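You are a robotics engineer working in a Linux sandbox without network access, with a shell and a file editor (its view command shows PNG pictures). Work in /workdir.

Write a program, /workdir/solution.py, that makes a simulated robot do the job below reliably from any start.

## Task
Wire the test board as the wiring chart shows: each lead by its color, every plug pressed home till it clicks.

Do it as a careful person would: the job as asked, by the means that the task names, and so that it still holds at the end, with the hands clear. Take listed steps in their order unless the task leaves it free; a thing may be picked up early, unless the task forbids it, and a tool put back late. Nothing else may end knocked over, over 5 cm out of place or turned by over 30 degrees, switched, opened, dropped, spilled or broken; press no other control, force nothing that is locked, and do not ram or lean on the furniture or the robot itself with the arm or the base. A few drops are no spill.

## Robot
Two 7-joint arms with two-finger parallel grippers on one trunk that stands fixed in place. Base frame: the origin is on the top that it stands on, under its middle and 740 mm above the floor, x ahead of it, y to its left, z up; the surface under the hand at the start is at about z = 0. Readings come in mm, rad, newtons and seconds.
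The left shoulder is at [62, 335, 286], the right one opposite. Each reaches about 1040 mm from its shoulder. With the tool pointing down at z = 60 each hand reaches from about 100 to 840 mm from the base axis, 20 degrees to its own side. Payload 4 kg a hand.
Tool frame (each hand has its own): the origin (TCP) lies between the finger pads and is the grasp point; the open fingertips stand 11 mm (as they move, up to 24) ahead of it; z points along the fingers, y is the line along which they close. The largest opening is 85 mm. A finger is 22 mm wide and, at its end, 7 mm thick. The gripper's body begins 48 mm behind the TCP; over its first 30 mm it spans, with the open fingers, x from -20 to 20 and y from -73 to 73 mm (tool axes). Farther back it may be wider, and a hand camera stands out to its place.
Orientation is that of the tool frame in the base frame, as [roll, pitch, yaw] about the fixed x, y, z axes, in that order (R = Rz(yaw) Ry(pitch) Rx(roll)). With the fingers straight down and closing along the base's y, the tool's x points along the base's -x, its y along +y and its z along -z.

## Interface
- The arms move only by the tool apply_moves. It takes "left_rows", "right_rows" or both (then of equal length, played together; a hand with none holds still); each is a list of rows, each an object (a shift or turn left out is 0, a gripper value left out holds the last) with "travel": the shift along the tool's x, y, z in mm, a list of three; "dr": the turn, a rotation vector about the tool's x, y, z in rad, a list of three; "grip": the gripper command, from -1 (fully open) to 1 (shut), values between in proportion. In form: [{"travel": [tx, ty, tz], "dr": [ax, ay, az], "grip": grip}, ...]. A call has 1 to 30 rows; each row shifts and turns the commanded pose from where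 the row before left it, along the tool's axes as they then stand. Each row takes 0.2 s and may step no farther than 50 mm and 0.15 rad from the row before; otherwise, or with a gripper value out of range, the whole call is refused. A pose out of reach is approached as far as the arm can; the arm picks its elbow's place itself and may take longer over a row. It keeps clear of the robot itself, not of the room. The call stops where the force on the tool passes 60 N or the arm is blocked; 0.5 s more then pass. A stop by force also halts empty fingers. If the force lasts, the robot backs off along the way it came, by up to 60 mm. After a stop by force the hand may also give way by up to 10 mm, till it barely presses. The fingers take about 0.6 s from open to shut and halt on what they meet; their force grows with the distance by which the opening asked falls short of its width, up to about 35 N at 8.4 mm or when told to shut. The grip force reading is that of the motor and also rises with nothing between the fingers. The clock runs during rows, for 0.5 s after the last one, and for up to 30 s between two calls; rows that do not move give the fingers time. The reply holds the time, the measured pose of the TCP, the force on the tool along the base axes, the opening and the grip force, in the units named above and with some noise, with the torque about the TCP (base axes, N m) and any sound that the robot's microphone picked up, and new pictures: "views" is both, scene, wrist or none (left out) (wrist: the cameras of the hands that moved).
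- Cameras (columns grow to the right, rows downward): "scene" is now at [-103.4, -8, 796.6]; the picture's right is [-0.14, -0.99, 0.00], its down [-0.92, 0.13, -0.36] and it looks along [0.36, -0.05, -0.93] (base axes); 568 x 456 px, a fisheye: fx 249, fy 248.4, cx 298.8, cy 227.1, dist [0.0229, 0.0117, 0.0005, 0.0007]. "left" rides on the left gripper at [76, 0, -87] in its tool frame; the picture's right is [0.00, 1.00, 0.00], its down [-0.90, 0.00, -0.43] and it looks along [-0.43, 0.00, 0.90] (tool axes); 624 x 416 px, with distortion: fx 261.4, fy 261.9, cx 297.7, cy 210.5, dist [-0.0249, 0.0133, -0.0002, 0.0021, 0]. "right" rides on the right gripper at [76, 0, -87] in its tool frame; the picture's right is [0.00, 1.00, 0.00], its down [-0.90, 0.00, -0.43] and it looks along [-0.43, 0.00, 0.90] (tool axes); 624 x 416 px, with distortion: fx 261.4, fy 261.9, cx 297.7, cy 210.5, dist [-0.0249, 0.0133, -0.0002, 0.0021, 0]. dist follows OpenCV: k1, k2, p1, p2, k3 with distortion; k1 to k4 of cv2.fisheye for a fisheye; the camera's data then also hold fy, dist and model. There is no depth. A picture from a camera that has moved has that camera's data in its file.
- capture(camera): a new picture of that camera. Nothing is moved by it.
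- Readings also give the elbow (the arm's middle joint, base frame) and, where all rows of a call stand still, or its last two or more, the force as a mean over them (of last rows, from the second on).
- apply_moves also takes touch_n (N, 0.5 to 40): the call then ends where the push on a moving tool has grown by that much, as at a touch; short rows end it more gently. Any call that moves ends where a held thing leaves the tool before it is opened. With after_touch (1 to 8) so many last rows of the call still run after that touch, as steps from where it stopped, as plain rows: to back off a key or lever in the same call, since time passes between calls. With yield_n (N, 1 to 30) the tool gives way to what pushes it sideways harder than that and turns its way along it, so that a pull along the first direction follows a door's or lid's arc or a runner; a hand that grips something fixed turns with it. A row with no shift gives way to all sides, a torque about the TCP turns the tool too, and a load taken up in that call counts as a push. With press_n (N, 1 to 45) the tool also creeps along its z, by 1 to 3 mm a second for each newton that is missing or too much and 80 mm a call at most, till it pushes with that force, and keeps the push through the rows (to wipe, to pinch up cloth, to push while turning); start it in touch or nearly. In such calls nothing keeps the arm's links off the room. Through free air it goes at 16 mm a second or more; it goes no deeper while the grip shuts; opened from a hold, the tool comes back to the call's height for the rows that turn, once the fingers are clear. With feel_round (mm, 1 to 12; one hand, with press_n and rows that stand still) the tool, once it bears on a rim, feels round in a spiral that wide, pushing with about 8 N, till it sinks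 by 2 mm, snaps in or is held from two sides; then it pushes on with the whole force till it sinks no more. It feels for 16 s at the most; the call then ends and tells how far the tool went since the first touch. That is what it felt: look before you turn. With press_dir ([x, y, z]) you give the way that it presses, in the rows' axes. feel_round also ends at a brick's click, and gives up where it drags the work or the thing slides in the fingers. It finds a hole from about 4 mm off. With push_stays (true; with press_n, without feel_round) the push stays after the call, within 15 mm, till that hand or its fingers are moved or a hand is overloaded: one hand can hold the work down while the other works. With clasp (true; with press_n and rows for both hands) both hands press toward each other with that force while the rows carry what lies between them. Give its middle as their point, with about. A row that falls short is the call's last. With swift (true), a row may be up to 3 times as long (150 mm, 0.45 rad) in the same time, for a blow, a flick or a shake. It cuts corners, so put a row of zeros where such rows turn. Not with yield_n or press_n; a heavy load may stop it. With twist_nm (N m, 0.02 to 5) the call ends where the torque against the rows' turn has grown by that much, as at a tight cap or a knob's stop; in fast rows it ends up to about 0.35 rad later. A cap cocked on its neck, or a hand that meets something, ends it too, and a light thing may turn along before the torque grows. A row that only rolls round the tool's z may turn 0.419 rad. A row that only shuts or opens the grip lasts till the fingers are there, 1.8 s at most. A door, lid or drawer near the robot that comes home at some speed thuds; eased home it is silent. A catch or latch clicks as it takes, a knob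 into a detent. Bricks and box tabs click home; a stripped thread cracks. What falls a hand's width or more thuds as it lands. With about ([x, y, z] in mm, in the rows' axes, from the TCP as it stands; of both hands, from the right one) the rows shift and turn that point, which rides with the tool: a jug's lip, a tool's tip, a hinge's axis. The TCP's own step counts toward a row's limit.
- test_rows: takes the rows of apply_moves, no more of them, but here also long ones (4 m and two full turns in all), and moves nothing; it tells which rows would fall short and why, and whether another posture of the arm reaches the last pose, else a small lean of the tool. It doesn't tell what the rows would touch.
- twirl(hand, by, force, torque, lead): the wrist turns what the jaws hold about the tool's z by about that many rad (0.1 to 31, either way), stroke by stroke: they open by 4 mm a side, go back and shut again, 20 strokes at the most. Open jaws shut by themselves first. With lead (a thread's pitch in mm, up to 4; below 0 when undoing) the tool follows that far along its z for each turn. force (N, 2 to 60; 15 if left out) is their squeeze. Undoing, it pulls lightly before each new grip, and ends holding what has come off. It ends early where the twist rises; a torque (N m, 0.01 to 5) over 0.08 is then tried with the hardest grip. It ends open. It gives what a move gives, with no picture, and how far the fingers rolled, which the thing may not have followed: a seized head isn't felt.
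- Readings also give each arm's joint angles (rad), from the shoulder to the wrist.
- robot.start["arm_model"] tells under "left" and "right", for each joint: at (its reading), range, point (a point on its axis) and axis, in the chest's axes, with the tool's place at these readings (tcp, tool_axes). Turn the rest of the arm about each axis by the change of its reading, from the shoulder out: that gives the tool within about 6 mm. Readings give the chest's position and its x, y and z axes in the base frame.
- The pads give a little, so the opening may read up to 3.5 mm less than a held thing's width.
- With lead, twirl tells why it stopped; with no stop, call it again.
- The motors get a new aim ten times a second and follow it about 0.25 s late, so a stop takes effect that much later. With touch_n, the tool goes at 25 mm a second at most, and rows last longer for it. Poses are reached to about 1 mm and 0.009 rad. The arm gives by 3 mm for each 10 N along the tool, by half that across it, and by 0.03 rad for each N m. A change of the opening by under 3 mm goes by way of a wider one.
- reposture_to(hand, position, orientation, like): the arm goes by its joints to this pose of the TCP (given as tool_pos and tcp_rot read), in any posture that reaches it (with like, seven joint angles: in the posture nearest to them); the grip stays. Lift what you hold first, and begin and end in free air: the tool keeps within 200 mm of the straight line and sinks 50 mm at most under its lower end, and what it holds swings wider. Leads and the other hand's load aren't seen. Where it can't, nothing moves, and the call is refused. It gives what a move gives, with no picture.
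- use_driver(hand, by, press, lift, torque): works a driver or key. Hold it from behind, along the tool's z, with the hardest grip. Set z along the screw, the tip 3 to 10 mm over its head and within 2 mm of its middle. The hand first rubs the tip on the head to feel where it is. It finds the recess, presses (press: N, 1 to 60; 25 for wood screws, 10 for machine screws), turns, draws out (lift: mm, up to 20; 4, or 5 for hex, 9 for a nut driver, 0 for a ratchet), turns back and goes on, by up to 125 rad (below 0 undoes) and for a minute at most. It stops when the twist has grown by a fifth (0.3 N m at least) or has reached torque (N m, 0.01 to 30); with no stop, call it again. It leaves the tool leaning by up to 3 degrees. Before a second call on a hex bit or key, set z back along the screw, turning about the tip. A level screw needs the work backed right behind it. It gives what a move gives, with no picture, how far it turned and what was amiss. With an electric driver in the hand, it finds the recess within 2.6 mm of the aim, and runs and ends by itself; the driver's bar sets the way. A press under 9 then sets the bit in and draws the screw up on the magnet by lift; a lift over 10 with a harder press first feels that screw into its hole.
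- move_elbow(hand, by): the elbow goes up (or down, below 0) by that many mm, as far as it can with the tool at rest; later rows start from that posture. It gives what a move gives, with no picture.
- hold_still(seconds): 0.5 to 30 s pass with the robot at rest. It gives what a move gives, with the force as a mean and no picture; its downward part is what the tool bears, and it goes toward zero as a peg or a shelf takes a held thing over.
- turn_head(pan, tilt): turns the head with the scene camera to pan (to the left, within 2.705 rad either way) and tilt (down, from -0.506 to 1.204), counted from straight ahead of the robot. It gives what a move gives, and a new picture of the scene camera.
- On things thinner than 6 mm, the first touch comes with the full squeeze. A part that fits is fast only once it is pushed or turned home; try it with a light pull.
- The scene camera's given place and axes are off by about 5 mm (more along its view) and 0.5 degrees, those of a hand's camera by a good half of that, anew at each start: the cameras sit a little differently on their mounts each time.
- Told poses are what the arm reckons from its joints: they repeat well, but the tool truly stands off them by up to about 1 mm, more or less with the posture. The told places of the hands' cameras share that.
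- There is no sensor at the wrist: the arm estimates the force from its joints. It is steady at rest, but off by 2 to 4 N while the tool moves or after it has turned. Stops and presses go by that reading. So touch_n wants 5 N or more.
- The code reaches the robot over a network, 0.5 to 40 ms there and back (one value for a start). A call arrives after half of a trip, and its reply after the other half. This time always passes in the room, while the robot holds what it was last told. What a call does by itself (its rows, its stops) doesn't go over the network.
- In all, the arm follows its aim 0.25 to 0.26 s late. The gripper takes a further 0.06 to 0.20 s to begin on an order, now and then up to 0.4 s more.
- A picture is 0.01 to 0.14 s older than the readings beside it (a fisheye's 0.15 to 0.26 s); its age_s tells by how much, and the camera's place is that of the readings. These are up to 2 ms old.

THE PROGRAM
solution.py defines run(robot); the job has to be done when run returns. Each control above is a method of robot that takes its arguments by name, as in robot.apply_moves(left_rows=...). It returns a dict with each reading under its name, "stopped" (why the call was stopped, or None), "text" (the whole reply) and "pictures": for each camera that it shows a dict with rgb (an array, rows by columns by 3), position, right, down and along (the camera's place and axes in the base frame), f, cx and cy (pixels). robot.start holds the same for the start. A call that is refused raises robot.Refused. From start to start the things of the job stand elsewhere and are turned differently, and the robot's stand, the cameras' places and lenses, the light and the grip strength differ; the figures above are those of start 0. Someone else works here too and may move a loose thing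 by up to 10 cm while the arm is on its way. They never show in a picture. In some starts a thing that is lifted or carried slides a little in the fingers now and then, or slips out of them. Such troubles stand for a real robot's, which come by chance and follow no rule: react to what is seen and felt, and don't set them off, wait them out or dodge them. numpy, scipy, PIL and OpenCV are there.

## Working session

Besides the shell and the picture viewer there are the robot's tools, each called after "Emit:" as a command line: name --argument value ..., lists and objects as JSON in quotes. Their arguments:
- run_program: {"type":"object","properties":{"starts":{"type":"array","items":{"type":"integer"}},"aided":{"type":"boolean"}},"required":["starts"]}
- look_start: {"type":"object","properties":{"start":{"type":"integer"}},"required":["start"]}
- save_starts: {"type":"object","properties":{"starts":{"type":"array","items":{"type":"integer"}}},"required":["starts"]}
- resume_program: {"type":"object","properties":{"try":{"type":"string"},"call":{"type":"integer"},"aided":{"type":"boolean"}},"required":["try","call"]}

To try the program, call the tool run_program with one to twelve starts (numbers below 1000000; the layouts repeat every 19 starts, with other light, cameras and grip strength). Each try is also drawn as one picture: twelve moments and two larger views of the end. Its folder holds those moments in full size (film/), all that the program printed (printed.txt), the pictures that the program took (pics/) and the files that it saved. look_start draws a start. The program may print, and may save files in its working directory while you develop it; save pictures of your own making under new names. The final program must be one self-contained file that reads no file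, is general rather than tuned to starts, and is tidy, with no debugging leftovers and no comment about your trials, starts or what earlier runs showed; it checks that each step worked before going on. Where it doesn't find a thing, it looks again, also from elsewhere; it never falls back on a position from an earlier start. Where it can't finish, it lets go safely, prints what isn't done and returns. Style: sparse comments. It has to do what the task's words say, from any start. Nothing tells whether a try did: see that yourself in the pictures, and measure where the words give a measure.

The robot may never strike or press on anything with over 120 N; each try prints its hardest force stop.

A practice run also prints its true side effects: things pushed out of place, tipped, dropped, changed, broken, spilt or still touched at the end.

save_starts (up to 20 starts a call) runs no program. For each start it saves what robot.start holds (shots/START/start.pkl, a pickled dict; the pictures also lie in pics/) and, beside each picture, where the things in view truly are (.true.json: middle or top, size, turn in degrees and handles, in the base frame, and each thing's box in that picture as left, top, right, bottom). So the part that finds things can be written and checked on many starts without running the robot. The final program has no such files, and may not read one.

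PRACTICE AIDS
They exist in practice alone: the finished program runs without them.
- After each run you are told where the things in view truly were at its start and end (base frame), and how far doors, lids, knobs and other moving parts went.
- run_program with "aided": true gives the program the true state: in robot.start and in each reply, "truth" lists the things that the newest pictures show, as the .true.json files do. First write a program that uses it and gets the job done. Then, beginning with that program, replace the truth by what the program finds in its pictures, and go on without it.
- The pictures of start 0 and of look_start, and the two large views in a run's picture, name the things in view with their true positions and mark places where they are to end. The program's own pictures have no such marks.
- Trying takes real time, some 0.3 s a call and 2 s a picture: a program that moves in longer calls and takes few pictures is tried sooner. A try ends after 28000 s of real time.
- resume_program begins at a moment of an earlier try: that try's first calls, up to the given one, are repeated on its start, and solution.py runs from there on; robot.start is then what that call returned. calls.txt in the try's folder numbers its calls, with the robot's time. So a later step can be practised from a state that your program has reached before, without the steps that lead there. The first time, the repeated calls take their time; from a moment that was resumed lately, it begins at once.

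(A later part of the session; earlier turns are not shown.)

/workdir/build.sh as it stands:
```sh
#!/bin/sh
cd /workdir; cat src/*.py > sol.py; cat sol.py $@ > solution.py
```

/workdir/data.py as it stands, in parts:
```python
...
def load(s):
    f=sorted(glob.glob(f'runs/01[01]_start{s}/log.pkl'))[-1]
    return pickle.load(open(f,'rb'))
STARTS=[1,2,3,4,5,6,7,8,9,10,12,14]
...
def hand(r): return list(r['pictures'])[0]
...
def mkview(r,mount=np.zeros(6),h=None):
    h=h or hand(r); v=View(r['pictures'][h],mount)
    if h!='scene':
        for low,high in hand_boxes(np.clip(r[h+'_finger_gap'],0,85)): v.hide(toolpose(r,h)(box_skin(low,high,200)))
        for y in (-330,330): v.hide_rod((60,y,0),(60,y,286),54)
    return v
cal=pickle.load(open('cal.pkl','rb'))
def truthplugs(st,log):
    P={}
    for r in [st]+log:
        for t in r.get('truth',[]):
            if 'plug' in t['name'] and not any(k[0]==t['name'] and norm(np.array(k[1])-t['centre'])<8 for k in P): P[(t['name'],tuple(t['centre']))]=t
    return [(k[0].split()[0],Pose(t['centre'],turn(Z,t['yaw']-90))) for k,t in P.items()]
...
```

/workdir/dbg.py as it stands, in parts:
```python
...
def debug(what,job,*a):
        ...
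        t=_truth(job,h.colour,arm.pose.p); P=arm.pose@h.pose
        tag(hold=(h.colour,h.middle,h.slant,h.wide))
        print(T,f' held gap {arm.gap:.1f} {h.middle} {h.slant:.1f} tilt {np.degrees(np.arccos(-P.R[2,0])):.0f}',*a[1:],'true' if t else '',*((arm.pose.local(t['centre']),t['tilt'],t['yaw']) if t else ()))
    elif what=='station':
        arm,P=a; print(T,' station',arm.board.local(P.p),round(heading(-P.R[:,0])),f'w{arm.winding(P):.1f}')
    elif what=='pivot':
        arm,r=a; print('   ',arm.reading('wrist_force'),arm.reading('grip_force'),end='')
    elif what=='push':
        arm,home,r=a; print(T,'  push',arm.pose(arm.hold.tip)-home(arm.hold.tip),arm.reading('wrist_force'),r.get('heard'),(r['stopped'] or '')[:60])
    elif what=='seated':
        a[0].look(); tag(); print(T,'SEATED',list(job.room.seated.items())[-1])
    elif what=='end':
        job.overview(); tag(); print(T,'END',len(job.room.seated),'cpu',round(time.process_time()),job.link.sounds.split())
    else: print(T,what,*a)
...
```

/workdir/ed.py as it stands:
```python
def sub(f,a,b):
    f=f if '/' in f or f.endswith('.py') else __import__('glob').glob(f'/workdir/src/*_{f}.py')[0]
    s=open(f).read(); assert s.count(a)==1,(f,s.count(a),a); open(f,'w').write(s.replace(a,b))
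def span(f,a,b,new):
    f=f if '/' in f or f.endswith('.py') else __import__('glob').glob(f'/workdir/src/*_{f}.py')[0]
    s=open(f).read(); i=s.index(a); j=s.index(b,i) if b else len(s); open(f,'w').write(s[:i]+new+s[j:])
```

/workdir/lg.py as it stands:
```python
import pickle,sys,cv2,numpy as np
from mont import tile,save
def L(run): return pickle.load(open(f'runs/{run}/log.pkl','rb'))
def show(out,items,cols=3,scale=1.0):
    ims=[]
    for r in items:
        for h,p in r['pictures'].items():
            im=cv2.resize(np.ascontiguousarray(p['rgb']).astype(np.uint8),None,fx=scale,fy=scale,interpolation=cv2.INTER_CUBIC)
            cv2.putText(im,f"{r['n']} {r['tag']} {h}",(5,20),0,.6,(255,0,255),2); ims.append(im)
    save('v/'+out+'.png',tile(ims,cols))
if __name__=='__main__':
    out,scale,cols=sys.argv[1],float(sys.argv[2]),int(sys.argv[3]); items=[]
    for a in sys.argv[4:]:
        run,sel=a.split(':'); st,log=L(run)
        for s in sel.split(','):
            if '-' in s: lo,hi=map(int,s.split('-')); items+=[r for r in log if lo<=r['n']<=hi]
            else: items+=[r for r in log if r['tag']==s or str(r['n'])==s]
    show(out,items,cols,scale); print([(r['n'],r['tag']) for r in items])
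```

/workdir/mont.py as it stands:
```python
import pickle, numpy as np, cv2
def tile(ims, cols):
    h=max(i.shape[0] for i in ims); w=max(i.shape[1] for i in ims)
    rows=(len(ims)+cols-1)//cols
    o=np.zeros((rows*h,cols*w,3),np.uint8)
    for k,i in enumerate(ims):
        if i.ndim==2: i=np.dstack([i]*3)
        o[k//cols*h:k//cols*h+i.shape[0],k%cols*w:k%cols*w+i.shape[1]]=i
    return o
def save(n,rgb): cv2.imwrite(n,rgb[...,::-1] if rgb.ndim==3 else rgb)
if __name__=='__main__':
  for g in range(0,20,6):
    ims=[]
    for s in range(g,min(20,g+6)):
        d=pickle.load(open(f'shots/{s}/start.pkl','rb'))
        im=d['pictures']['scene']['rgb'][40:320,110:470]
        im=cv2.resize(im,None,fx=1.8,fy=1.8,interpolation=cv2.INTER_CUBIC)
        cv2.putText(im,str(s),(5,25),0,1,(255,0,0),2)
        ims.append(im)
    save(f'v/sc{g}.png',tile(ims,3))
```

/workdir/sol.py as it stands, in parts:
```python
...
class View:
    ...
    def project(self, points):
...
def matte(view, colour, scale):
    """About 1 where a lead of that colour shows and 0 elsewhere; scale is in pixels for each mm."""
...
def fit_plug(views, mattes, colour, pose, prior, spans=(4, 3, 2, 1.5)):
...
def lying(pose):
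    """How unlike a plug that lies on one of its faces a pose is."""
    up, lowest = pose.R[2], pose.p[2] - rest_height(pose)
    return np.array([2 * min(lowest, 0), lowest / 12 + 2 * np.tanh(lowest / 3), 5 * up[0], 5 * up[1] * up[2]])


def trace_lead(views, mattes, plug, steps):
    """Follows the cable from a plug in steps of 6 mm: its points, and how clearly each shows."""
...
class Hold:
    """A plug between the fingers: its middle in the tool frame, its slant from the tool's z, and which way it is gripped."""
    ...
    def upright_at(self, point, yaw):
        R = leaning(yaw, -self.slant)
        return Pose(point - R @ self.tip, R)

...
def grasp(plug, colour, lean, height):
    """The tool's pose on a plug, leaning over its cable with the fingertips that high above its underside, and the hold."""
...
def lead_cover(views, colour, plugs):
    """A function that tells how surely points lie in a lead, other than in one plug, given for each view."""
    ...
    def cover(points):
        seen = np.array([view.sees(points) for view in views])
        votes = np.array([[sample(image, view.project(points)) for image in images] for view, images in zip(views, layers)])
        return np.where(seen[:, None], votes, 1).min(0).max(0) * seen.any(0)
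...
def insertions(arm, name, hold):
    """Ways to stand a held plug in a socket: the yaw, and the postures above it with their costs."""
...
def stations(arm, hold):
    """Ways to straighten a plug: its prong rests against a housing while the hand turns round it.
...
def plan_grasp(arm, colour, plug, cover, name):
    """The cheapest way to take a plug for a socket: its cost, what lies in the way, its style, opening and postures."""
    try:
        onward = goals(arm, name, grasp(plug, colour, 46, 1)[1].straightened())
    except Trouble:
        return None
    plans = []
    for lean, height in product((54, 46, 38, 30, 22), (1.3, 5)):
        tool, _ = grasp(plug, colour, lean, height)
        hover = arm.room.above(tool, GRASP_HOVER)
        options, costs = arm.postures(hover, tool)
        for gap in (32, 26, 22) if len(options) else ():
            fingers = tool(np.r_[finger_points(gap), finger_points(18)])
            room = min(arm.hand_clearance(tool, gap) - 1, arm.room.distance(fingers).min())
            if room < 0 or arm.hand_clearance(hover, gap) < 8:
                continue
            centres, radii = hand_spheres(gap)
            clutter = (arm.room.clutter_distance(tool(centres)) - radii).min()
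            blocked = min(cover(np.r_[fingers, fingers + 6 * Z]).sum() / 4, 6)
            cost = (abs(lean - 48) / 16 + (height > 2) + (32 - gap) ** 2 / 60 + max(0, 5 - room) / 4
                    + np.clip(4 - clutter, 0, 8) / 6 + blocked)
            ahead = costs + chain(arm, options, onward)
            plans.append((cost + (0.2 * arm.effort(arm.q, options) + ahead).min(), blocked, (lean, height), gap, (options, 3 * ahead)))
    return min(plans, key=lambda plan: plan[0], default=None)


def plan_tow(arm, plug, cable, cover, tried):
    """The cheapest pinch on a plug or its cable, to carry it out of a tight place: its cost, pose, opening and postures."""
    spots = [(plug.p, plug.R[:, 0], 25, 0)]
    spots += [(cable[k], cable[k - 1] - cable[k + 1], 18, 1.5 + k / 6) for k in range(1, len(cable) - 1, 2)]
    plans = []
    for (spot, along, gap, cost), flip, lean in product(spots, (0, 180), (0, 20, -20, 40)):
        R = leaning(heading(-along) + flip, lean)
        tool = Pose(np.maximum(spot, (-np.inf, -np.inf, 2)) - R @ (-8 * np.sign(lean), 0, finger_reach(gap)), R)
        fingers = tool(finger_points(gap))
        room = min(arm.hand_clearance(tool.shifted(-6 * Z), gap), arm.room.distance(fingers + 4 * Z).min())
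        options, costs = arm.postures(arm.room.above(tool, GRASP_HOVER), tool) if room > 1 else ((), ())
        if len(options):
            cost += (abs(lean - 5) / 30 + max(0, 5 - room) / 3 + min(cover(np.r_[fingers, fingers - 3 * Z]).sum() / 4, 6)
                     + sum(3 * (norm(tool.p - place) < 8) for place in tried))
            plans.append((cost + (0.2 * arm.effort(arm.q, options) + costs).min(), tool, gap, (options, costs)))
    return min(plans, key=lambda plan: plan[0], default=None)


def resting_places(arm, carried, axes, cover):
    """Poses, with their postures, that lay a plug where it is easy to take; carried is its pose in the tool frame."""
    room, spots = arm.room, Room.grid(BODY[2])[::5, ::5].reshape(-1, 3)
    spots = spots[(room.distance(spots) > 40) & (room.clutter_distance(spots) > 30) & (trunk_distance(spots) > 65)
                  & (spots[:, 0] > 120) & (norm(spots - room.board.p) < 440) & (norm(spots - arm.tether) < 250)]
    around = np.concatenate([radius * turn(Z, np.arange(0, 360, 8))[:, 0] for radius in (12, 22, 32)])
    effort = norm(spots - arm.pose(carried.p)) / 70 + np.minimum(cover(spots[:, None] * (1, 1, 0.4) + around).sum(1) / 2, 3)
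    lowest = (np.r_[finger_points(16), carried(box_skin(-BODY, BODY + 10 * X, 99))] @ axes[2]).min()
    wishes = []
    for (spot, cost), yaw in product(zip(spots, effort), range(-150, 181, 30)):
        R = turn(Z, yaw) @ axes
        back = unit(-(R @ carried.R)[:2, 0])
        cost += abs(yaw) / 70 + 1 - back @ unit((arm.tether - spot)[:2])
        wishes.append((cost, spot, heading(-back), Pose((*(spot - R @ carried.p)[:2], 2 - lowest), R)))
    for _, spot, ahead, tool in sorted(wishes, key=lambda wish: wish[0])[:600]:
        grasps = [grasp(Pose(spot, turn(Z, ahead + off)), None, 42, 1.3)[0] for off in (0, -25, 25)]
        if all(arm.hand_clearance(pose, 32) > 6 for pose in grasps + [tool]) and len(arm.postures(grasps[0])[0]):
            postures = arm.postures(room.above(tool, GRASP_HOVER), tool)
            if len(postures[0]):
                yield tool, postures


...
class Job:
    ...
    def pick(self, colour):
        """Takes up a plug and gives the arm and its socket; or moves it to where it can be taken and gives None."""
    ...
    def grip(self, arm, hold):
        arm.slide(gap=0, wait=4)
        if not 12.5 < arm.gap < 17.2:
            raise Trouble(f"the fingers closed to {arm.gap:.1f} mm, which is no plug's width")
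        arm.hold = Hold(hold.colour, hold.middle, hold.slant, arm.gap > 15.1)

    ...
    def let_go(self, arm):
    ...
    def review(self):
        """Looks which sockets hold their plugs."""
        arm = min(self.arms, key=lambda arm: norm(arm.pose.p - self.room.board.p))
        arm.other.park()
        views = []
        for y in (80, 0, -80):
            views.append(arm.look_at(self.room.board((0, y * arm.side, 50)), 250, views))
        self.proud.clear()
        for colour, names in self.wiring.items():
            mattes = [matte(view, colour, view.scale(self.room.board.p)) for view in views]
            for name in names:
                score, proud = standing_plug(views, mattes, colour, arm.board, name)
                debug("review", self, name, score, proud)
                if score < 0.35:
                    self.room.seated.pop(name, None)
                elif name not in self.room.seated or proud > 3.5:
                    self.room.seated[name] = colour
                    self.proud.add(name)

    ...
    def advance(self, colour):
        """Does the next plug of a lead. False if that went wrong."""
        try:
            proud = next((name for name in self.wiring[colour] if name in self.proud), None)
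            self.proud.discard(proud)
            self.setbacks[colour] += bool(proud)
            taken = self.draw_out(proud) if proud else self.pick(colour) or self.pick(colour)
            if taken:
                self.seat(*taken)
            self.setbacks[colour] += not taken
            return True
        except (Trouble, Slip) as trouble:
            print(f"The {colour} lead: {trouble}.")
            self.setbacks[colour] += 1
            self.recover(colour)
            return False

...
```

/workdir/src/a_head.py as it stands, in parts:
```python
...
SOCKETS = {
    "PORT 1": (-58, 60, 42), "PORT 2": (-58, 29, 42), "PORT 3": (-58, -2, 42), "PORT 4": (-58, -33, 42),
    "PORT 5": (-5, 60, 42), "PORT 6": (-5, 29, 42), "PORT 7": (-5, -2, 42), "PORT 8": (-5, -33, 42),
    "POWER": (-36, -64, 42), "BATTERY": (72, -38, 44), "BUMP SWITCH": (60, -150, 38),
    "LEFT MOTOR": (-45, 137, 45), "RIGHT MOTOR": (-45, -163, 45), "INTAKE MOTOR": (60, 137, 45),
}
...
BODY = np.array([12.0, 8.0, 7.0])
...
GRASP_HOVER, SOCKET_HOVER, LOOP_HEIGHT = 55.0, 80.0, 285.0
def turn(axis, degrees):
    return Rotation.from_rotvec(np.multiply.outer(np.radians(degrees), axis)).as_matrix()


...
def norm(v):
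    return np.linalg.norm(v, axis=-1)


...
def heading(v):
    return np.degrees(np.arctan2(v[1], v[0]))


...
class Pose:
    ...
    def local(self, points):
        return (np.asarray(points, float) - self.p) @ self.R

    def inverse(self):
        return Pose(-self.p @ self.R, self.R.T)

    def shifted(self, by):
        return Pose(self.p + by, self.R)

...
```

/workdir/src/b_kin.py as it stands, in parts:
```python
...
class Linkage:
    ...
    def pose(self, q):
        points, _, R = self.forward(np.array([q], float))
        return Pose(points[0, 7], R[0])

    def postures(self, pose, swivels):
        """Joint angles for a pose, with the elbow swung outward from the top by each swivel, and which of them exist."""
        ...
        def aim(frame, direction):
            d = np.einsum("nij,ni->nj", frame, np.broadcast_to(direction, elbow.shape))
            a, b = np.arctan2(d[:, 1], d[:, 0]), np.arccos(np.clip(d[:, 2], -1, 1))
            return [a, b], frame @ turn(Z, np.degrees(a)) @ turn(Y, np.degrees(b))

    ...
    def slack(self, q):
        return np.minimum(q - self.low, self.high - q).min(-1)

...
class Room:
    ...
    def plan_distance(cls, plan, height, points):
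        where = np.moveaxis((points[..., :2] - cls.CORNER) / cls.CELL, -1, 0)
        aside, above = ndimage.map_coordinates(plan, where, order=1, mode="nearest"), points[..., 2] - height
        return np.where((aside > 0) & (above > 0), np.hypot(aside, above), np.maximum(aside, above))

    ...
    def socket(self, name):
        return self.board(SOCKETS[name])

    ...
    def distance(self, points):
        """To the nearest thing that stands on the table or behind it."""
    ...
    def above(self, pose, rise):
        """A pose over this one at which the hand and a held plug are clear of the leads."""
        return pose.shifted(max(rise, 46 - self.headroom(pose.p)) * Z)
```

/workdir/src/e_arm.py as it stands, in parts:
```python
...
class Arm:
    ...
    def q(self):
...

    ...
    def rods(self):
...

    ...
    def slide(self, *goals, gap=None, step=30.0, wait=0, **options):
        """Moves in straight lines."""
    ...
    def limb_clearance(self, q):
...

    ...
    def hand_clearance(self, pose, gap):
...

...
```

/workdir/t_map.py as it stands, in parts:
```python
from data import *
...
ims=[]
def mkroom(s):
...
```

```bash
cd /workdir && python3 - <<'E'
from ed import *
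sub('job','if score < 0.35:','if score < 0.17:')
sub('job','or proud > 3.5:','or (proud > 4.5 and score > 0.6):')
sub('dbg.py',"arm.pose(arm.hold.tip)-home(arm.hold.tip),","(arm.pose(arm.hold.tip)-home(arm.hold.tip))@turn(Z,heading(home.R[:,0])),")
sub('dbg.py',"(r['stopped'] or '')[:60]","(r['stopped'] or '').split(':')[-1][:30]")
E
./build.sh dbg.py; cat > t_plan.py <<'E'
from data import *
from t_map import mkroom
import time,sys
np.set_printoptions(precision=0)
class Rb: pass
for s in STARTS:
    st,log,room,vs=mkroom(s); rb=Rb(); rb.start=st; job=Job(rb); job.room.__dict__.update(room.__dict__); room=job.room
    job.link.readings.update(log[0])
    for a in job.arms: a.board=room.board
    W=dict(red=('POWER','BATTERY'),blue=('INTAKE MOTOR','PORT 5'),white=('BUMP SWITCH','PORT 8'),yellow=('LEFT MOTOR','PORT 2'),green=('RIGHT MOTOR','PORT 3'))
    out=[];t=time.process_time()
    for c in W:
        Ps=[P for k,P in truthplugs(st,log) if k==c]
        for P,name in zip(Ps,W[c]):
            arm=job.left if P.p[1]>room.board.p[1]/2 else job.right
            for a in job.arms: a.tether=Ps[-1].p+1 if name==W[c][0] else room.socket(W[c][0])
            views=[mkview(r,cal[s,hand(r)][2]) for r in log if r['tag']==c]; M=[matte(v,c,1.3) for v in views]
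            P=fit_plug(views,M,c,P,lambda Q:np.r_[lying(Q)*5,Q.p[2]-7]); cover=lead_cover(views,c,[P]*len(views))
            p=plan_grasp(arm,c,P,cover,name)
            if p is None:
                o=plan_grasp(arm.other,c,P,cover,name); t1=time.process_time()
                tw=plan_tow(arm,P,trace_lead(views,M,P,25)[0],cover,[])
                arm.link.readings[arm.hand+'_tool_pos']=tw[1].p; arm.link.readings[arm.hand+'_tcp_rot']=Rotation.from_matrix(tw[1].R).as_euler('xyz')
                rp=next(resting_places(arm,tw[1].inverse()@P,tw[1].R,cover),None); Q=rp and rp[0]@tw[1].inverse()@P
                print('   tow',c,room.board.local(P.p),round(heading(-P.R[:,0])),'other',o and round(o[0],1),round(tw[0],1),tw[2],P.local(tw[1].p),'->',Q and (room.board.local(Q.p),round(heading(-Q.R[:,0]))),round(time.process_time()-t1))
                out.append(c[0]+':NONE'); room.seated[name]=c; continue
            hold=grasp(P,c,*p[2])[1]
            n=sum(len(arm.postures(room.above(q[0],75),q[0],q[-1])[0])>0 for q,_,_ in stations(arm,hold))
            out.append(f'{c[0]}:{p[0]:.1f}/b{p[1]:.0f}/{p[2][0]}/{p[2][1]:.0f}/{p[3]}/s{n}')
            room.seated[name]=c
    print(s,*out,round(time.process_time()-t))
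    if s in (1,4,6,8):
      for slant,wide in ((7,1),(7,0),(20,1),(20,0)):
        out=[]
        for c in W:
            for name in W[c]:
                del room.seated[name]; n=''
                for arm in job.arms:
                    try: n+=str(len(insertions(arm,name,Hold(c,np.array([-7.4,0,20.6]),slant,wide))))+','
                    except Trouble: n+='0,'
                room.seated[name]=c; out.append(name[:6]+' '+n)
        print('      ',room.board.p,slant,wide,*out)
E
python3 t_plan.py
```

```text
1 r:1.9/b0/46/1/32/s61 r:2.5/b0/46/1/32/s57 b:3.0/b0/46/1/32/s56 b:1.3/b0/46/1/32/s48 w:2.0/b0/46/1/32/s41 w:2.7/b0/46/1/32/s41 y:4.6/b0/38/1/32/s29 y:9.3/b6/30/1/32/s23 g:3.7/b0/38/1/32/s16 g:3.6/b0/30/1/32/s10 12
       [360. -19.  -0.] 7 1 POWER 12,12, BATTER 12,12, INTAKE 2,2, PORT 5 2,2, BUMP S 2,2, PORT 8 2,2, LEFT M 2,2, PORT 2 2,2, RIGHT  2,2, PORT 3 2,2,
       [360. -19.  -0.] 7 0 POWER 12,12, BATTER 12,12, INTAKE 2,2, PORT 5 2,2, BUMP S 2,2, PORT 8 2,2, LEFT M 2,2, PORT 2 2,2, RIGHT  2,2, PORT 3 2,2,
       [360. -19.  -0.] 20 1 POWER 10,10, BATTER 11,11, INTAKE 2,2, PORT 5 2,2, BUMP S 2,2, PORT 8 1,1, LEFT M 2,2, PORT 2 2,2, RIGHT  2,1, PORT 3 2,2,
       [360. -19.  -0.] 20 0 POWER 10,10, BATTER 11,11, INTAKE 2,2, PORT 5 2,2, BUMP S 1,2, PORT 8 1,1, LEFT M 2,2, PORT 2 2,2, RIGHT  2,2, PORT 3 2,2,
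2 r:2.3/b0/46/1/32/s60 r:2.0/b0/46/1/32/s56 b:3.1/b0/46/1/32/s54 b:1.7/b0/38/1/32/s39 w:2.4/b0/46/1/32/s39 w:2.7/b0/46/1/32/s39 y:2.8/b1/46/1/32/s36 y:2.9/b0/46/1/26/s31 g:9.1/b6/38/1/32/s16 g:9.1/b6/46/1/32/s22 12
3 r:2.1/b0/46/1/32/s61 r:2.4/b0/46/1/32/s57 b:3.0/b0/46/1/32/s55 b:1.5/b0/46/1/32/s47 w:3.2/b0/46/1/32/s41 w:2.3/b0/46/1/32/s41 y:4.1/b0/46/1/32/s37 y:3.2/b0/30/1/32/s22 g:3.7/b0/38/1/32/s16 g:4.1/b0/22/1/32/s11 12Traceback (most recent call last):
  File "/workdir/t_plan.py", line 23, in <module>
    arm.link.readings[arm.hand+'_tool_pos']=tw[1].p; arm.link.readings[arm.hand+'_tcp_rot']=Rotation.from_matrix(tw[1].R).as_euler('xyz')
                                            ~~^^^
TypeError: 'NoneType' object is not subscriptable
```

```bash
cd /workdir && python3 - <<'E'
s=open('t_plan.py').read()
s=s.replace("                arm.link.readings[arm.hand+'_tool_pos']=","""                im=np.ascontiguousarray(views[0].rgb.astype(np.uint8)); cv2.putText(im,f'{s} {c} {tw is not None}',(5,20),0,.7,(255,0,255),2)
                for q in views[0].project(trace_lead(views,M,P,25)[0]): cv2.circle(im,tuple(q.astype(int).tolist()),1,(255,0,255),-1)
                ims.append(im); save('v/a.png',tile(ims,3))
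                if tw is None: print('   NOTOW',c,P.p,room.distance(P.p[None]),room.plan_distance(room.tall,265,P.p[None]),o and o[0]); continue
                arm.link.readings[arm.hand+'_tool_pos']=""").replace('class Rb','ims=[]\nclass Rb').replace('in (1,4,6,8)','in (6,)').replace('in STARTS','in STARTS[3:]')
open('t_plan.py','w').write(s)
E
python3 t_plan.py
```

```text
   NOTOW yellow [301. 295.   7.] [11.] [440.] None
4 r:3.3/b0/46/1/32/s56 r:3.4/b0/46/1/32/s52 b:3.1/b0/46/1/32/s49 b:1.4/b0/46/1/32/s44 w:3.1/b0/46/1/32/s39 w:2.3/b0/46/1/32/s39 y:4.0/b2/46/1/32/s34 g:3.4/b0/46/1/32/s30 g:2.8/b0/46/1/32/s22 12
5 r:2.2/b0/38/1/32/s42 r:2.6/b0/38/1/32/s38 b:3.4/b0/46/1/32/s41 b:1.6/b0/46/1/32/s39 w:3.7/b1/46/1/32/s35 w:2.0/b0/46/1/32/s35 y:4.1/b0/38/1/32/s21 y:3.3/b0/22/1/32/s18 g:3.0/b0/46/1/32/s25 g:2.3/b0/46/1/32/s17 12
   tow white [-188. -391.    8.] 32 other None 2.2 25 [ 9. -3. 23.] -> (array([ -60., -331.,   10.]), -118) 1
   NOTOW green [ 126. -173.    7.] [24.] [677.] None
   tow green [-160. -138.    7.] -38 other None 12.5 18 [-149.   61.   19.] -> (array([ -40., -251.,    9.]), -8) 1
6 r:2.8/b0/38/1/32/s43 r:1.6/b0/46/1/32/s44 b:4.4/b0/46/1/32/s39 b:2.5/b0/46/1/32/s31 w:NONE w:3.8/b0/54/1/32/s37 y:1.8/b0/46/1/32/s22 y:4.4/b0/46/1/22/s17 g:NONE 10Traceback (most recent call last):
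  File "/workdir/t_plan.py", line 42, in <module>
    del room.seated[name]; n=''
        ~~~~~~~~~~~^^^^^^
KeyError: 'RIGHT MOTOR'
```

View /workdir/v/a.png

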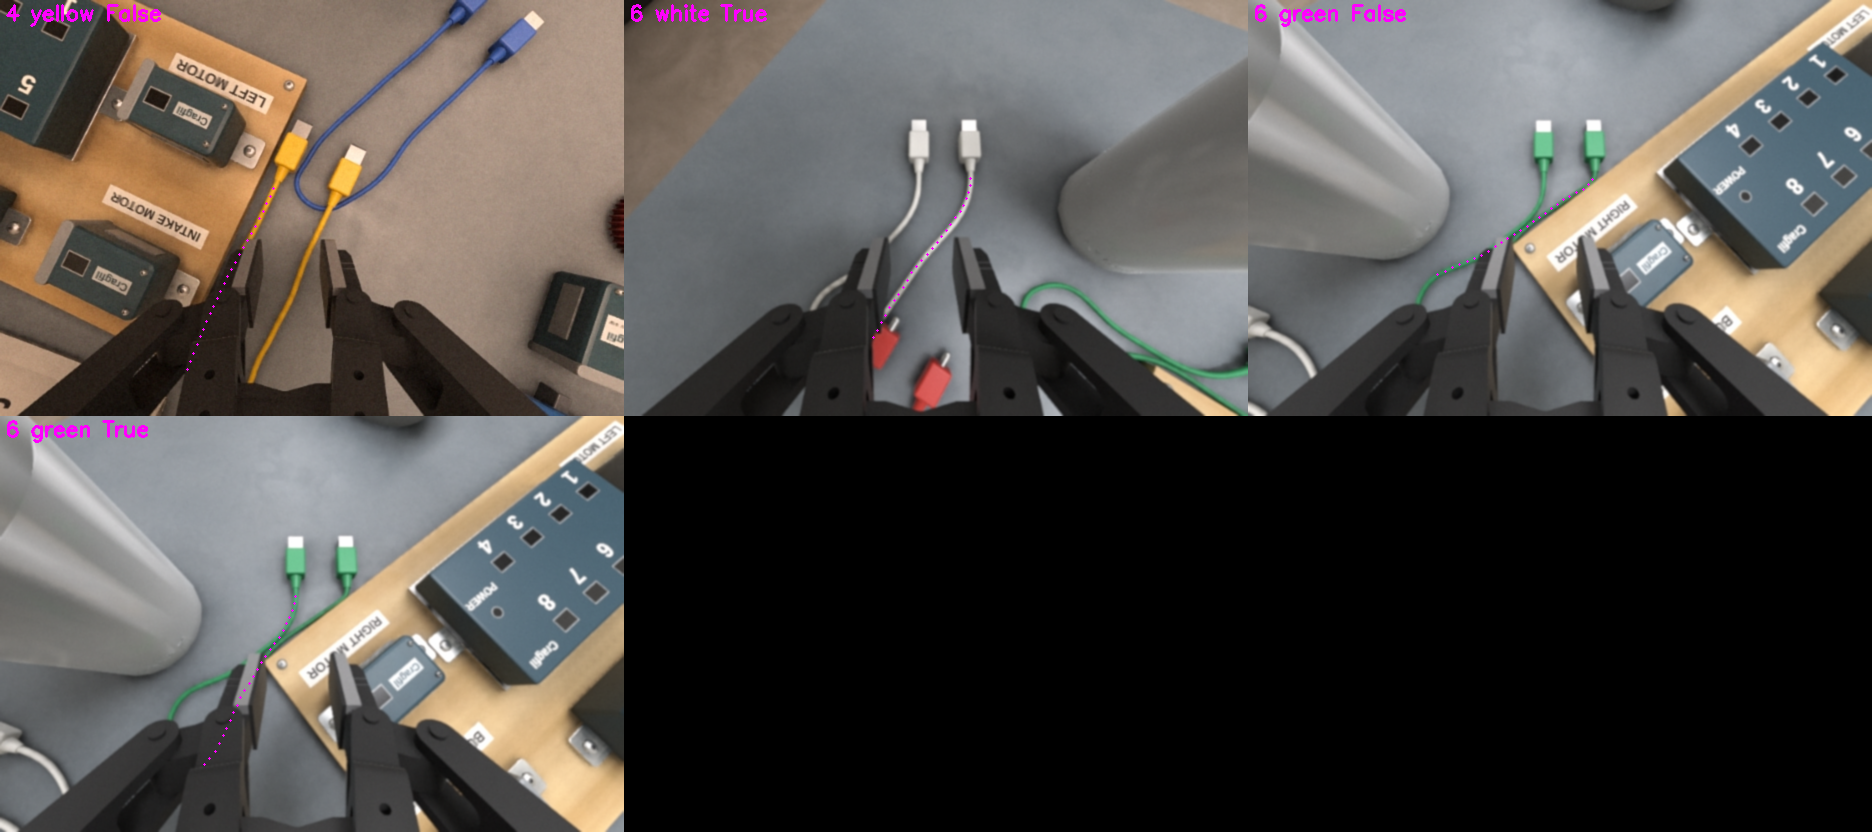

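```bash
cd /workdir && python3 - <<'E'
from ed import *
span('plan','def plan_tow(','    plans = []\n    for (spot','''def way_out(room, plug):
    """The level direction in which a plug has the most room."""
    ways = turn(Z, np.arange(0, 360, 15))[:, 0]
    return ways[room.distance(plug.p + np.multiply.outer((4, 8, 16, 28, 45), ways)).clip(None, 35).sum(0).argmax()]


def plan_tow(arm, plug, cable, cover, tried):
    """The cheapest way to get a plug out of a tight place: its cost, pose, opening and postures.
    The fingers pinch the plug or its cable; with no opening, they press on it to drag it."""
    spots = [(plug.p, plug.R[:, 0], 25, 0), (plug.p + BODY[2] * Z + 3 * way_out(arm.room, plug), plug.R[:, 0], 0, 4)]
    spots += [(cable[k], cable[k - 1] - cable[k + 1], 18, 1.5 + k / 6) for k in range(1, len(cable) - 1, 2)]
''')
sub('plan','min(cover(np.r_[fingers, fingers - 3 * Z]).sum() / 4, 6)','min(cover(np.r_[fingers, fingers - 3 * Z]).sum() / 4, gap / 4)')
sub('plan','''        if all(arm.hand_clearance(pose, 32) > 6 for pose in grasps + [tool]) and len(arm.postures(grasps[0])[0]):
            postures = arm.postures(room.above(tool, GRASP_HOVER), tool)
            if len(postures[0]):''','''        if all(arm.hand_clearance(pose, 32) > 6 for pose in grasps + [tool]):
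            postures = arm.postures(room.above(tool, GRASP_HOVER), tool)
            if len(postures[0]) and any(all(len(hand.postures(pose)[0]) for pose in grasps) for hand in (arm, arm.other)):''')
sub('job','''        arm.slide(gap=0, wait=4)
        debug("pinched"''','''        if gap == 0:
            arm.slide(arm.aim.shifted(45 * way_out(self.room, plug)), step=3, press_n=6, press_dir=(-Z @ tool.R).tolist())
            self.let_go(arm)
            return
        arm.slide(gap=0, wait=4)
        debug("pinched"''')
sub('job','self.pick(colour) or self.pick(colour)','self.pick(colour) or self.pick(colour) or self.pick(colour)')
s=open('t_plan.py').read()
s=s.replace("tw=plan_tow(arm,P,trace_lead(views,M,P,25)[0],cover,[])","tw,arm=min([(plan_tow(a,P,trace_lead(views,M,P,25)[0],cover,[]),a) for a in job.arms],key=lambda p:p[0][0]+norm(p[1].linkage.shoulder-P.p)/300 if p[0] else 99)").replace("print('   tow',c,","print('   tow',arm.hand,c,way_out(room,P)*10,")
open('t_plan.py','w').write(s)
E
./build.sh dbg.py; python3 t_plan.py
```

```text
   tow left yellow [-0. 10.  0.] [-58. 216.   8.] 1 other None 4.8 0 [-1. -2. 32.] -> (array([-79., 321.,  10.]), -29) 1
4 r:3.3/b0/46/1/32/s56 r:3.4/b0/46/1/32/s52 b:3.1/b0/46/1/32/s49 b:1.4/b0/46/1/32/s44 w:3.1/b0/46/1/32/s39 w:2.3/b0/46/1/32/s39 y:4.0/b2/46/1/32/s34 y:NONE g:3.4/b0/46/1/32/s30 g:3.8/b0/46/1/32/s22 12
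5 r:2.2/b0/38/1/32/s42 r:2.6/b0/38/1/32/s38 b:3.4/b0/46/1/32/s41 b:1.6/b0/46/1/32/s39 w:3.7/b1/46/1/32/s35 w:2.0/b0/46/1/32/s35 y:4.1/b0/38/1/32/s21 y:3.3/b0/22/1/32/s18 g:3.0/b0/46/1/32/s25 g:2.3/b0/46/1/32/s17 12
   tow right white [10.  0.  0.] [-188. -391.    8.] 32 other None 2.2 25 [ 9. -3. 23.] -> (array([ -60., -331.,   10.]), 62) 1
   tow left green [-10.  -0.   0.] [-134. -104.    8.] -39 other None 1.3 25 [-0. -1. 24.] -> None 3
   tow left green [  3. -10.   0.] [-160. -138.    7.] -38 other None 2.2 25 [ 1.  0. 25.] -> None 3
6 r:2.8/b0/38/1/32/s43 r:1.6/b0/46/1/32/s44 b:4.4/b0/46/1/32/s39 b:2.5/b0/46/1/32/s31 w:NONE w:3.8/b0/54/1/32/s37 y:1.8/b0/46/1/32/s22 y:4.4/b0/46/1/22/s17 g:NONE g:NONE 15
       [260. -69.  -0.] 7 1 POWER 12,8, BATTER 12,12, INTAKE 2,2, PORT 5 2,2, BUMP S 1,2, PORT 8 2,2, LEFT M 2,2, PORT 2 2,2, RIGHT  0,0, PORT 3 2,2,
       [260. -69.  -0.] 7 0 POWER 12,8, BATTER 12,12, INTAKE 2,2, PORT 5 2,2, BUMP S 1,2, PORT 8 2,2, LEFT M 2,2, PORT 2 2,2, RIGHT  1,0, PORT 3 2,2,
       [260. -69.  -0.] 20 1 POWER 7,6, BATTER 11,11, INTAKE 2,2, PORT 5 2,2, BUMP S 1,1, PORT 8 1,1, LEFT M 2,2, PORT 2 1,1, RIGHT  0,1, PORT 3 2,2,
       [260. -69.  -0.] 20 0 POWER 7,6, BATTER 11,11, INTAKE 2,2, PORT 5 2,2, BUMP S 1,2, PORT 8 1,1, LEFT M 1,2, PORT 2 2,1, RIGHT  1,1, PORT 3 2,1,
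7 r:2.1/b0/46/1/32/s61 r:2.5/b0/46/1/32/s57 b:3.8/b0/46/1/32/s55 b:1.7/b0/46/1/32/s47 w:2.2/b0/46/1/32/s41 w:2.4/b0/46/1/32/s41 y:4.2/b0/46/1/32/s37 y:2.3/b0/46/1/32/s32 g:4.5/b0/46/1/26/s29 g:8.7/b6/46/1/32/s24 13
8 r:1.8/b0/46/1/32/s56 r:8.2/b4/30/5/32/s45 b:3.1/b0/46/1/32/s49 b:1.7/b0/46/1/32/s44 w:2.8/b0/46/1/32/s39 w:1.9/b0/46/1/32/s39 y:4.1/b0/46/1/32/s34 y:2.4/b0/46/1/32/s30 g:3.2/b0/46/1/32/s30 g:2.8/b0/46/1/32/s22 13
   tow right green [  0. -10.   0.] [ -28. -220.    8.] 14 other None 5.0 0 [ 0.  3. 32.] -> (array([-111., -290.,   10.]), -16) 1
9 r:2.3/b0/46/1/32/s42 r:1.7/b0/46/1/32/s41 b:3.9/b0/46/1/32/s39 b:2.0/b0/46/1/32/s34 w:2.6/b0/46/1/32/s28 w:2.9/b0/46/1/32/s28 y:10.2/b6/46/1/32/s24 y:8.5/b6/46/1/32/s17 g:NONE g:3.8/b0/38/1/32/s8 12
   tow right green [  0. -10.   0.] [ -15. -222.    8.] 30 other None 4.5 0 [ 2.  2. 31.] -> (array([ -61., -279.,   10.]), 30) 2
10 r:1.7/b0/46/1/32/s51 r:2.3/b0/46/1/32/s47 b:2.6/b0/46/1/32/s44 b:1.7/b0/46/1/32/s39 w:3.1/b0/46/1/32/s34 w:1.9/b0/46/1/32/s34 y:3.1/b0/46/1/32/s29 y:1.4/b0/46/1/32/s25 g:NONE g:3.7/b0/30/1/32/s7 13
12 r:2.0/b0/46/1/32/s52 r:2.5/b0/46/1/32/s48 b:3.1/b0/46/1/32/s44 b:2.6/b0/38/1/26/s33 w:3.0/b0/46/1/32/s35 w:2.3/b0/46/1/32/s35 y:3.2/b0/46/1/32/s29 y:1.5/b0/46/1/32/s25 g:3.5/b0/22/1/32/s17 g:3.3/b0/38/1/32/s9 12
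   tow left yellow [10.  0.  0.] [-224.  267.    9.] 34 other None 3.8 18 [-56.  -3.  20.] -> (array([-221.,  179.,   11.]), 34) 1
14 r:2.5/b0/38/1/32/s47 r:2.7/b0/38/1/32/s43 b:2.2/b0/46/1/32/s47 b:1.6/b0/46/1/32/s42 w:2.7/b0/46/1/32/s36 w:2.4/b0/46/1/32/s36 y:NONE y:2.0/b0/46/1/32/s27 g:3.2/b0/46/1/32/s24 g:2.7/b0/46/1/32/s19 12
```

```bash
cd /workdir && cat > t_d.py <<'E'
from hd import *
import data
from t_map import mkroom
class Rb: pass
st,log,room,vs=mkroom(6); rb=Rb(); rb.start=st; job=Job(rb); job.room.__dict__.update(room.__dict__); room=job.room
print(log[0]['right_tool_pos'],log[0]['right_joint angles'],job.right.linkage.low,job.right.linkage.upper,job.right.linkage.fore)
job.link.readings.update(L('012_start0')[1][-1]); print(job.right.rods())
for a in job.arms: a.board=room.board; a.tether=np.array([100,-200,0.])
for slant in (-10,0,7,14,20):
  hold=Hold('green',np.array([-7.4,0,20.6]),slant)
  for arm in job.arms:
    for yaw in (0,180):
        home=hold.upright_at(arm.board(SOCKETS['RIGHT MOTOR'])-12*Z,yaw)
        q,ex=arm.linkage.postures(home,arm.SWIVELS)
        print(slant,arm.hand,yaw,round(arm.hand_clearance(home,22)),len(arm.postures(room.above(home,80),home)[0]),round(norm(home.p-309*home.R[:,2]-arm.linkage.shoulder)),ex.sum(),arm.linkage.slack(q)[::3]*10,arm.limb_clearance(q)[::3])
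E
python3 t_d.py; for s in $(seq 0 18); do python3 -c "
import json,glob
for t in json.load(open(glob.glob('shots/$s/pics/*scene.true.json')[0])):
    if 'board' in t['name']: print($s,t.get('centre') or t)
"; done 2>&1 | cut -c1-100 | tr '\n' ' '
```

```text
[220.1, -609.7, 319.7] [0.106, 0.672, 1.995, 1.803, -0.607, 1.642, -2.944] [-3.1 -2.2 -3.1  0.  -3.1 -2.  -3.1] 420.7372380538717 314.37547535439035
[(array([  61.7, -335. ,  285.6]), array([ 105.2, -327.5,  704.1]), 58), (array([ 105.2, -327.5,  704.1]), array([ 220.9, -610.1,  629.3]), 58), (array([ 220.9, -610.1,  629.3]), array([ 220.9, -610.2,  319.8]), 80)]
-10 left 0 32 17 606 19 [5.  6.4 8.6 9.6 9.2 7.8 5.8] [ -2.   49.  103.1 103.1 103.2 103.2 103.3]
-10 left 180 4 0 580 19 [ 8.3 10.2 11.2 10.8  9.3  7.1  4.5] [-48.1 -17.7  27.6  27.6  27.5  27.5  27.5]
-10 right 0 32 0 247 19 [-0.2 -0.2 -0.1  0.2  0.4  0.4  0.4] [103.4 103.3 103.2 103.1 103.2 103.3 103.5]
-10 right 180 32 0 174 0 [-0.3 -0.3 -0.3 -0.3 -0.3 -0.3 -0.3] [103. 103. 103. 103. 103. 103. 103.]
0 left 0 24 15 590 19 [ 5.7  7.5 10.1 10.5  9.5  7.7  5.3] [-35.7  11.5  58.7  58.7  58.7  58.6  58.6]
0 left 180 33 16 593 19 [ 6.8  8.9 10.2 10.4  9.4  7.6  5.3] [-27.9  22.   70.7  70.7  70.7  70.7  70.6]
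0 right 0 24 0 204 0 [-0.3 -0.3 -0.3 -0.3 -0.3 -0.3 -0.3] [103. 103. 103. 103. 103. 103. 103.]
0 right 180 33 0 215 0 [-0.3 -0.3 -0.3 -0.3 -0.3 -0.3 -0.3] [103. 103. 103. 103. 103. 103. 103.]
7 left 0 5 14 580 19 [ 6.3  8.5 11.  10.8  9.5  7.3  4.8] [-47.9 -16.1  29.2  29.2  29.1  29.1  29.1]
7 left 180 30 17 605 19 [5.7 7.8 9.3 9.8 9.2 7.7 5.7] [ -3.5  47.8 103.1 103.1 103.1 103.2 103.3]
7 right 0 5 0 175 0 [-0.3 -0.3 -0.3 -0.3 -0.3 -0.3 -0.3] [103. 103. 103. 103. 103. 103. 103.]
7 right 180 30 0 245 19 [-0.2 -0.2 -0.1  0.2  0.3  0.3  0.3] [103.4 103.3 103.2 103.1 103.2 103.3 103.5]
14 left 0 -17 0 573 19 [ 7.2  9.7 11.5 10.9  9.2  6.8  4.1] [-40.7 -42.5   6.6   6.5   6.4   6.4   6.4]
14 left 180 28 19 618 19 [4.6 6.7 8.3 9.  8.8 7.6 5.8] [ 23.   69.9 103.1 103.1 103.2 103.2 103.3]
14 right 0 -11 0 149 0 [-0.3 -0.3 -0.3 -0.3 -0.3 -0.3 -0.3] [103. 103. 103. 103. 103. 103. 103.]
14 right 180 28 19 276 19 [0.7 0.8 0.9 1.1 1.3 1.3 1.3] [103.4 103.3 103.2 103.1 103.2 103.3 103.5]
20 left 0 -29 0 568 19 [ 8.1 10.9 11.3 10.7  8.7  6.2  3.4] [-25.9 -63.9  -4.9  -5.   -5.   -5.   -5. ]
20 left 180 26 19 630 19 [3.6 5.7 7.3 8.2 8.2 7.4 5.8] [ 46.2  89.4 103.1 103.1 103.2 103.2 103.3]
20 right 0 -19 0 131 0 [-0.3 -0.3 -0.3 -0.3 -0.3 -0.3 -0.3] [103. 103. 103. 103. 103. 103. 103.]
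20 right 180 26 19 302 19 [1.6 1.6 1.7 2.  2.1 2.1 2.2] [103.5 103.3 103.2 103.2 103.2 103.3 103.5]
Traceback (most recent call last):   File "<string>", line 4, in <module>     if 'board' in t['name']: print(0,t.get('centre') or t)                   ~^^^^^^^^ TypeError: string indices must be integers, not 'str' Traceback (most recent call last):   File "<string>", line 4, in <module>     if 'board' in t['name']: print(1,t.get('centre') or t)                   ~^^^^^^^^ TypeError: string indices must be integers, not 'str' Traceback (most recent call last):   File "<string>", line 4, in <module>     if 'board' in t['name']: print(2,t.get('centre') or t)                   ~^^^^^^^^ TypeError: string indices must be integers, not 'str' Traceback (most recent call last):   File "<string>", line 4, in <module>     if 'board' in t['name']: print(3,t.get('centre') or t)                   ~^^^^^^^^ TypeError: string indices must be integers, not 'str' Traceback (most recent call last):   File "<string>", line 4, in <module>     if 'board' in t['name']: print(4,t.get('centre') or t)                   ~^^^^^^^^ TypeError: string indices must be integers, not 'str' Traceback (most recent call last):   File "<string>", line 4, in <module>     if 'board' in t['name']: print(5,t.get('centre') or t)                   ~^^^^^^^^ TypeError: string indices must be integers, not 'str' Traceback (most recent call last):   File "<string>", line 4, in <module>     if 'board' in t['name']: print(6,t.get('centre') or t)                   ~^^^^^^^^ TypeError: string indices must be integers, not 'str' Traceback (most recent call last):   File "<string>", line 4, in <module>     if 'board' in t['name']: print(7,t.get('centre') or t)                   ~^^^^^^^^ TypeError: string indices must be integers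, not 'str' Traceback (most recent call last):   File "<string>", line 4, in <module>     if 'board' in t['name']: print(8,t.get('centre') or t)                   ~^^^^^^^^ TypeError: string indices must be integers, not 'str' Traceback (most recent call last):   File "<string>", line 4, in <module>     if 'board' in t['name']: print(9,t.get('centre') or t)                   ~^^^^^^^^ TypeError: string indices must be integers, not 'str' Traceback (most recent call last):   File "<string>", line 4, in <module>     if 'board' in t['name']: print(10,t.get('centre') or t)                   ~^^^^^^^^ TypeError: string indices must be integers, not 'str' Traceback (most recent call last):   File "<string>", line 4, in <module>     if 'board' in t['name']: print(11,t.get('centre') or t)                   ~^^^^^^^^ TypeError: string indices must be integers, not 'str' Traceback (most recent call last):   File "<string>", line 4, in <module>     if 'board' in t['name']: print(12,t.get('centre') or t)                   ~^^^^^^^^ TypeError: string indices must be integers, not 'str' Traceback (most recent call last):   File "<string>", line 4, in <module>     if 'board' in t['name']: print(13,t.get('centre') or t)                   ~^^^^^^^^ TypeError: string indices must be integers, not 'str' Traceback (most recent call last):   File "<string>", line 4, in <module>     if 'board' in t['name']: print(14,t.get('centre') or t)                   ~^^^^^^^^ TypeError: string indices must be integers, not 'str' Traceback (most recent call last):   File "<string>", line 4, in <module>     if 'board' in t['name']: print(15,t.get('centre') or t)                   ~^^^^^^^^ TypeError: string indices must be integers, not 'str' Traceback (most recent call last):   File "<string>", line 4, in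 <module>     if 'board' in t['name']: print(16,t.get('centre') or t)                   ~^^^^^^^^ TypeError: string indices must be integers, not 'str' Traceback (most recent call last):   File "<string>", line 4, in <module>     if 'board' in t['name']: print(17,t.get('centre') or t)                   ~^^^^^^^^ TypeError: string indices must be integers, not 'str' Traceback (most recent call last):   File "<string>", line 4, in <module>     if 'board' in t['name']: print(18,t.get('centre') or t)                   ~^^^^^^^^ TypeError: string indices must be integers, not 'str' 
```

```bash
cd /workdir && sed -i 's/^for slant in (-10,0,7,14,20):/room.seated={"POWER":1,"BUMP SWITCH":1}\nfor slant in (7,-1,7):\n  if slant<0: job.link.readings.update(log[0]); print(job.right.rods()); continue/' t_d.py && python3 t_d.py; python3 - <<'E'
import pickle
print([(s,[t['centre'][:2] for t in pickle.load(open(f'/workdir/shots/{s}/start.pkl','rb')).get('truth',[]) if 'board' in t['name']]) for s in range(19)])
E
head -c 600 shots/6/pics/*scene.true.json
```

```text
[220.1, -609.7, 319.7] [0.106, 0.672, 1.995, 1.803, -0.607, 1.642, -2.944] [-3.1 -2.2 -3.1  0.  -3.1 -2.  -3.1] 420.7372380538717 314.37547535439035
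[(array([  61.7, -335. ,  285.6]), array([ 105.2, -327.5,  704.1]), 58), (array([ 105.2, -327.5,  704.1]), array([ 220.9, -610.1,  629.3]), 58), (array([ 220.9, -610.1,  629.3]), array([ 220.9, -610.2,  319.8]), 80)]
7 left 0 5 0 580 19 [ 6.3  8.5 11.  10.8  9.5  7.3  4.8] [-47.9 -16.1  29.2  29.2  29.1  29.1  29.1]
7 left 180 30 17 605 19 [5.7 7.8 9.3 9.8 9.2 7.7 5.7] [ -3.5  47.8 103.1 103.1 103.1 103.2 103.3]
7 right 0 5 0 175 0 [-0.3 -0.3 -0.3 -0.3 -0.3 -0.3 -0.3] [103. 103. 103. 103. 103. 103. 103.]
7 right 180 30 0 245 19 [-0.2 -0.2 -0.1  0.2  0.3  0.3  0.3] [103.4 103.3 103.2 103.1 103.2 103.3 103.5]
[(array([  60.7, -335.3,  285.6]), array([ 326.7, -315.8,  611.2]), 58), (array([ 326.7, -315.8,  611.2]), array([ 218.6, -610.5,  629.4]), 58), (array([ 218.6, -610.5,  629.4]), array([ 219.5, -610.3,  319.9]), 80)]
7 left 0 -35 0 580 19 [ 6.3  8.5 11.  10.8  9.5  7.3  4.8] [-47.9 -16.1 -10.8 -10.8 -10.9 -10.9 -10.9]
7 left 180 0 0 605 19 [5.7 7.8 9.3 9.8 9.2 7.7 5.7] [-3.5 23.5 23.5 23.5 23.4 23.4 23.4]
7 right 0 5 0 175 0 [-0.3 -0.3 -0.3 -0.3 -0.3 -0.3 -0.3] [103. 103. 103. 103. 103. 103. 103.]
7 right 180 30 0 245 19 [-0.2 -0.2 -0.1  0.2  0.3  0.3  0.3] [103.4 103.3 103.2 103.1 103.2 103.3 103.5]
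[(0, []), (1, []), (2, []), (3, []), (4, []), (5, []), (6, []), (7, []), (8, []), (9, []), (10, []), (11, []), (12, []), (13, []), (14, []), (15, []), (16, []), (17, []), (18, [])]
{"time_s": 0.0, "things": [{"name": "red lead", "centre": [349.0, -417.0, 3.0], "corners": [[259.0, -395.0, 7.0], [258.0, -437.0, 7.0], [424.0, -433.0, 2.0], [428.0, -401.0, 2.0]], "top_z": 7.0, "box": [290, 170, 325, 201]}, {"name": "red plug", "centre": [238.0, -395.0, 7.0], "size": [16.0, 14.0, 44.0], "yaw": -91.0, "tilt": 90, "foot_top_z": [0.0, 14.0]}, {"name": "red plug", "centre": [237.0, -437.0, 7.0], "size": [16.0, 14.0, 44.0], "yaw": -91.0, "tilt": 90, "foot_top_z": [0.0, 14.0]}, {"name": "yellow lead", "centre": [339.0, 167.0, 3.0], "corners": [[246.0, 154.0, 7.0], [415.0, 148.0, 2.
```

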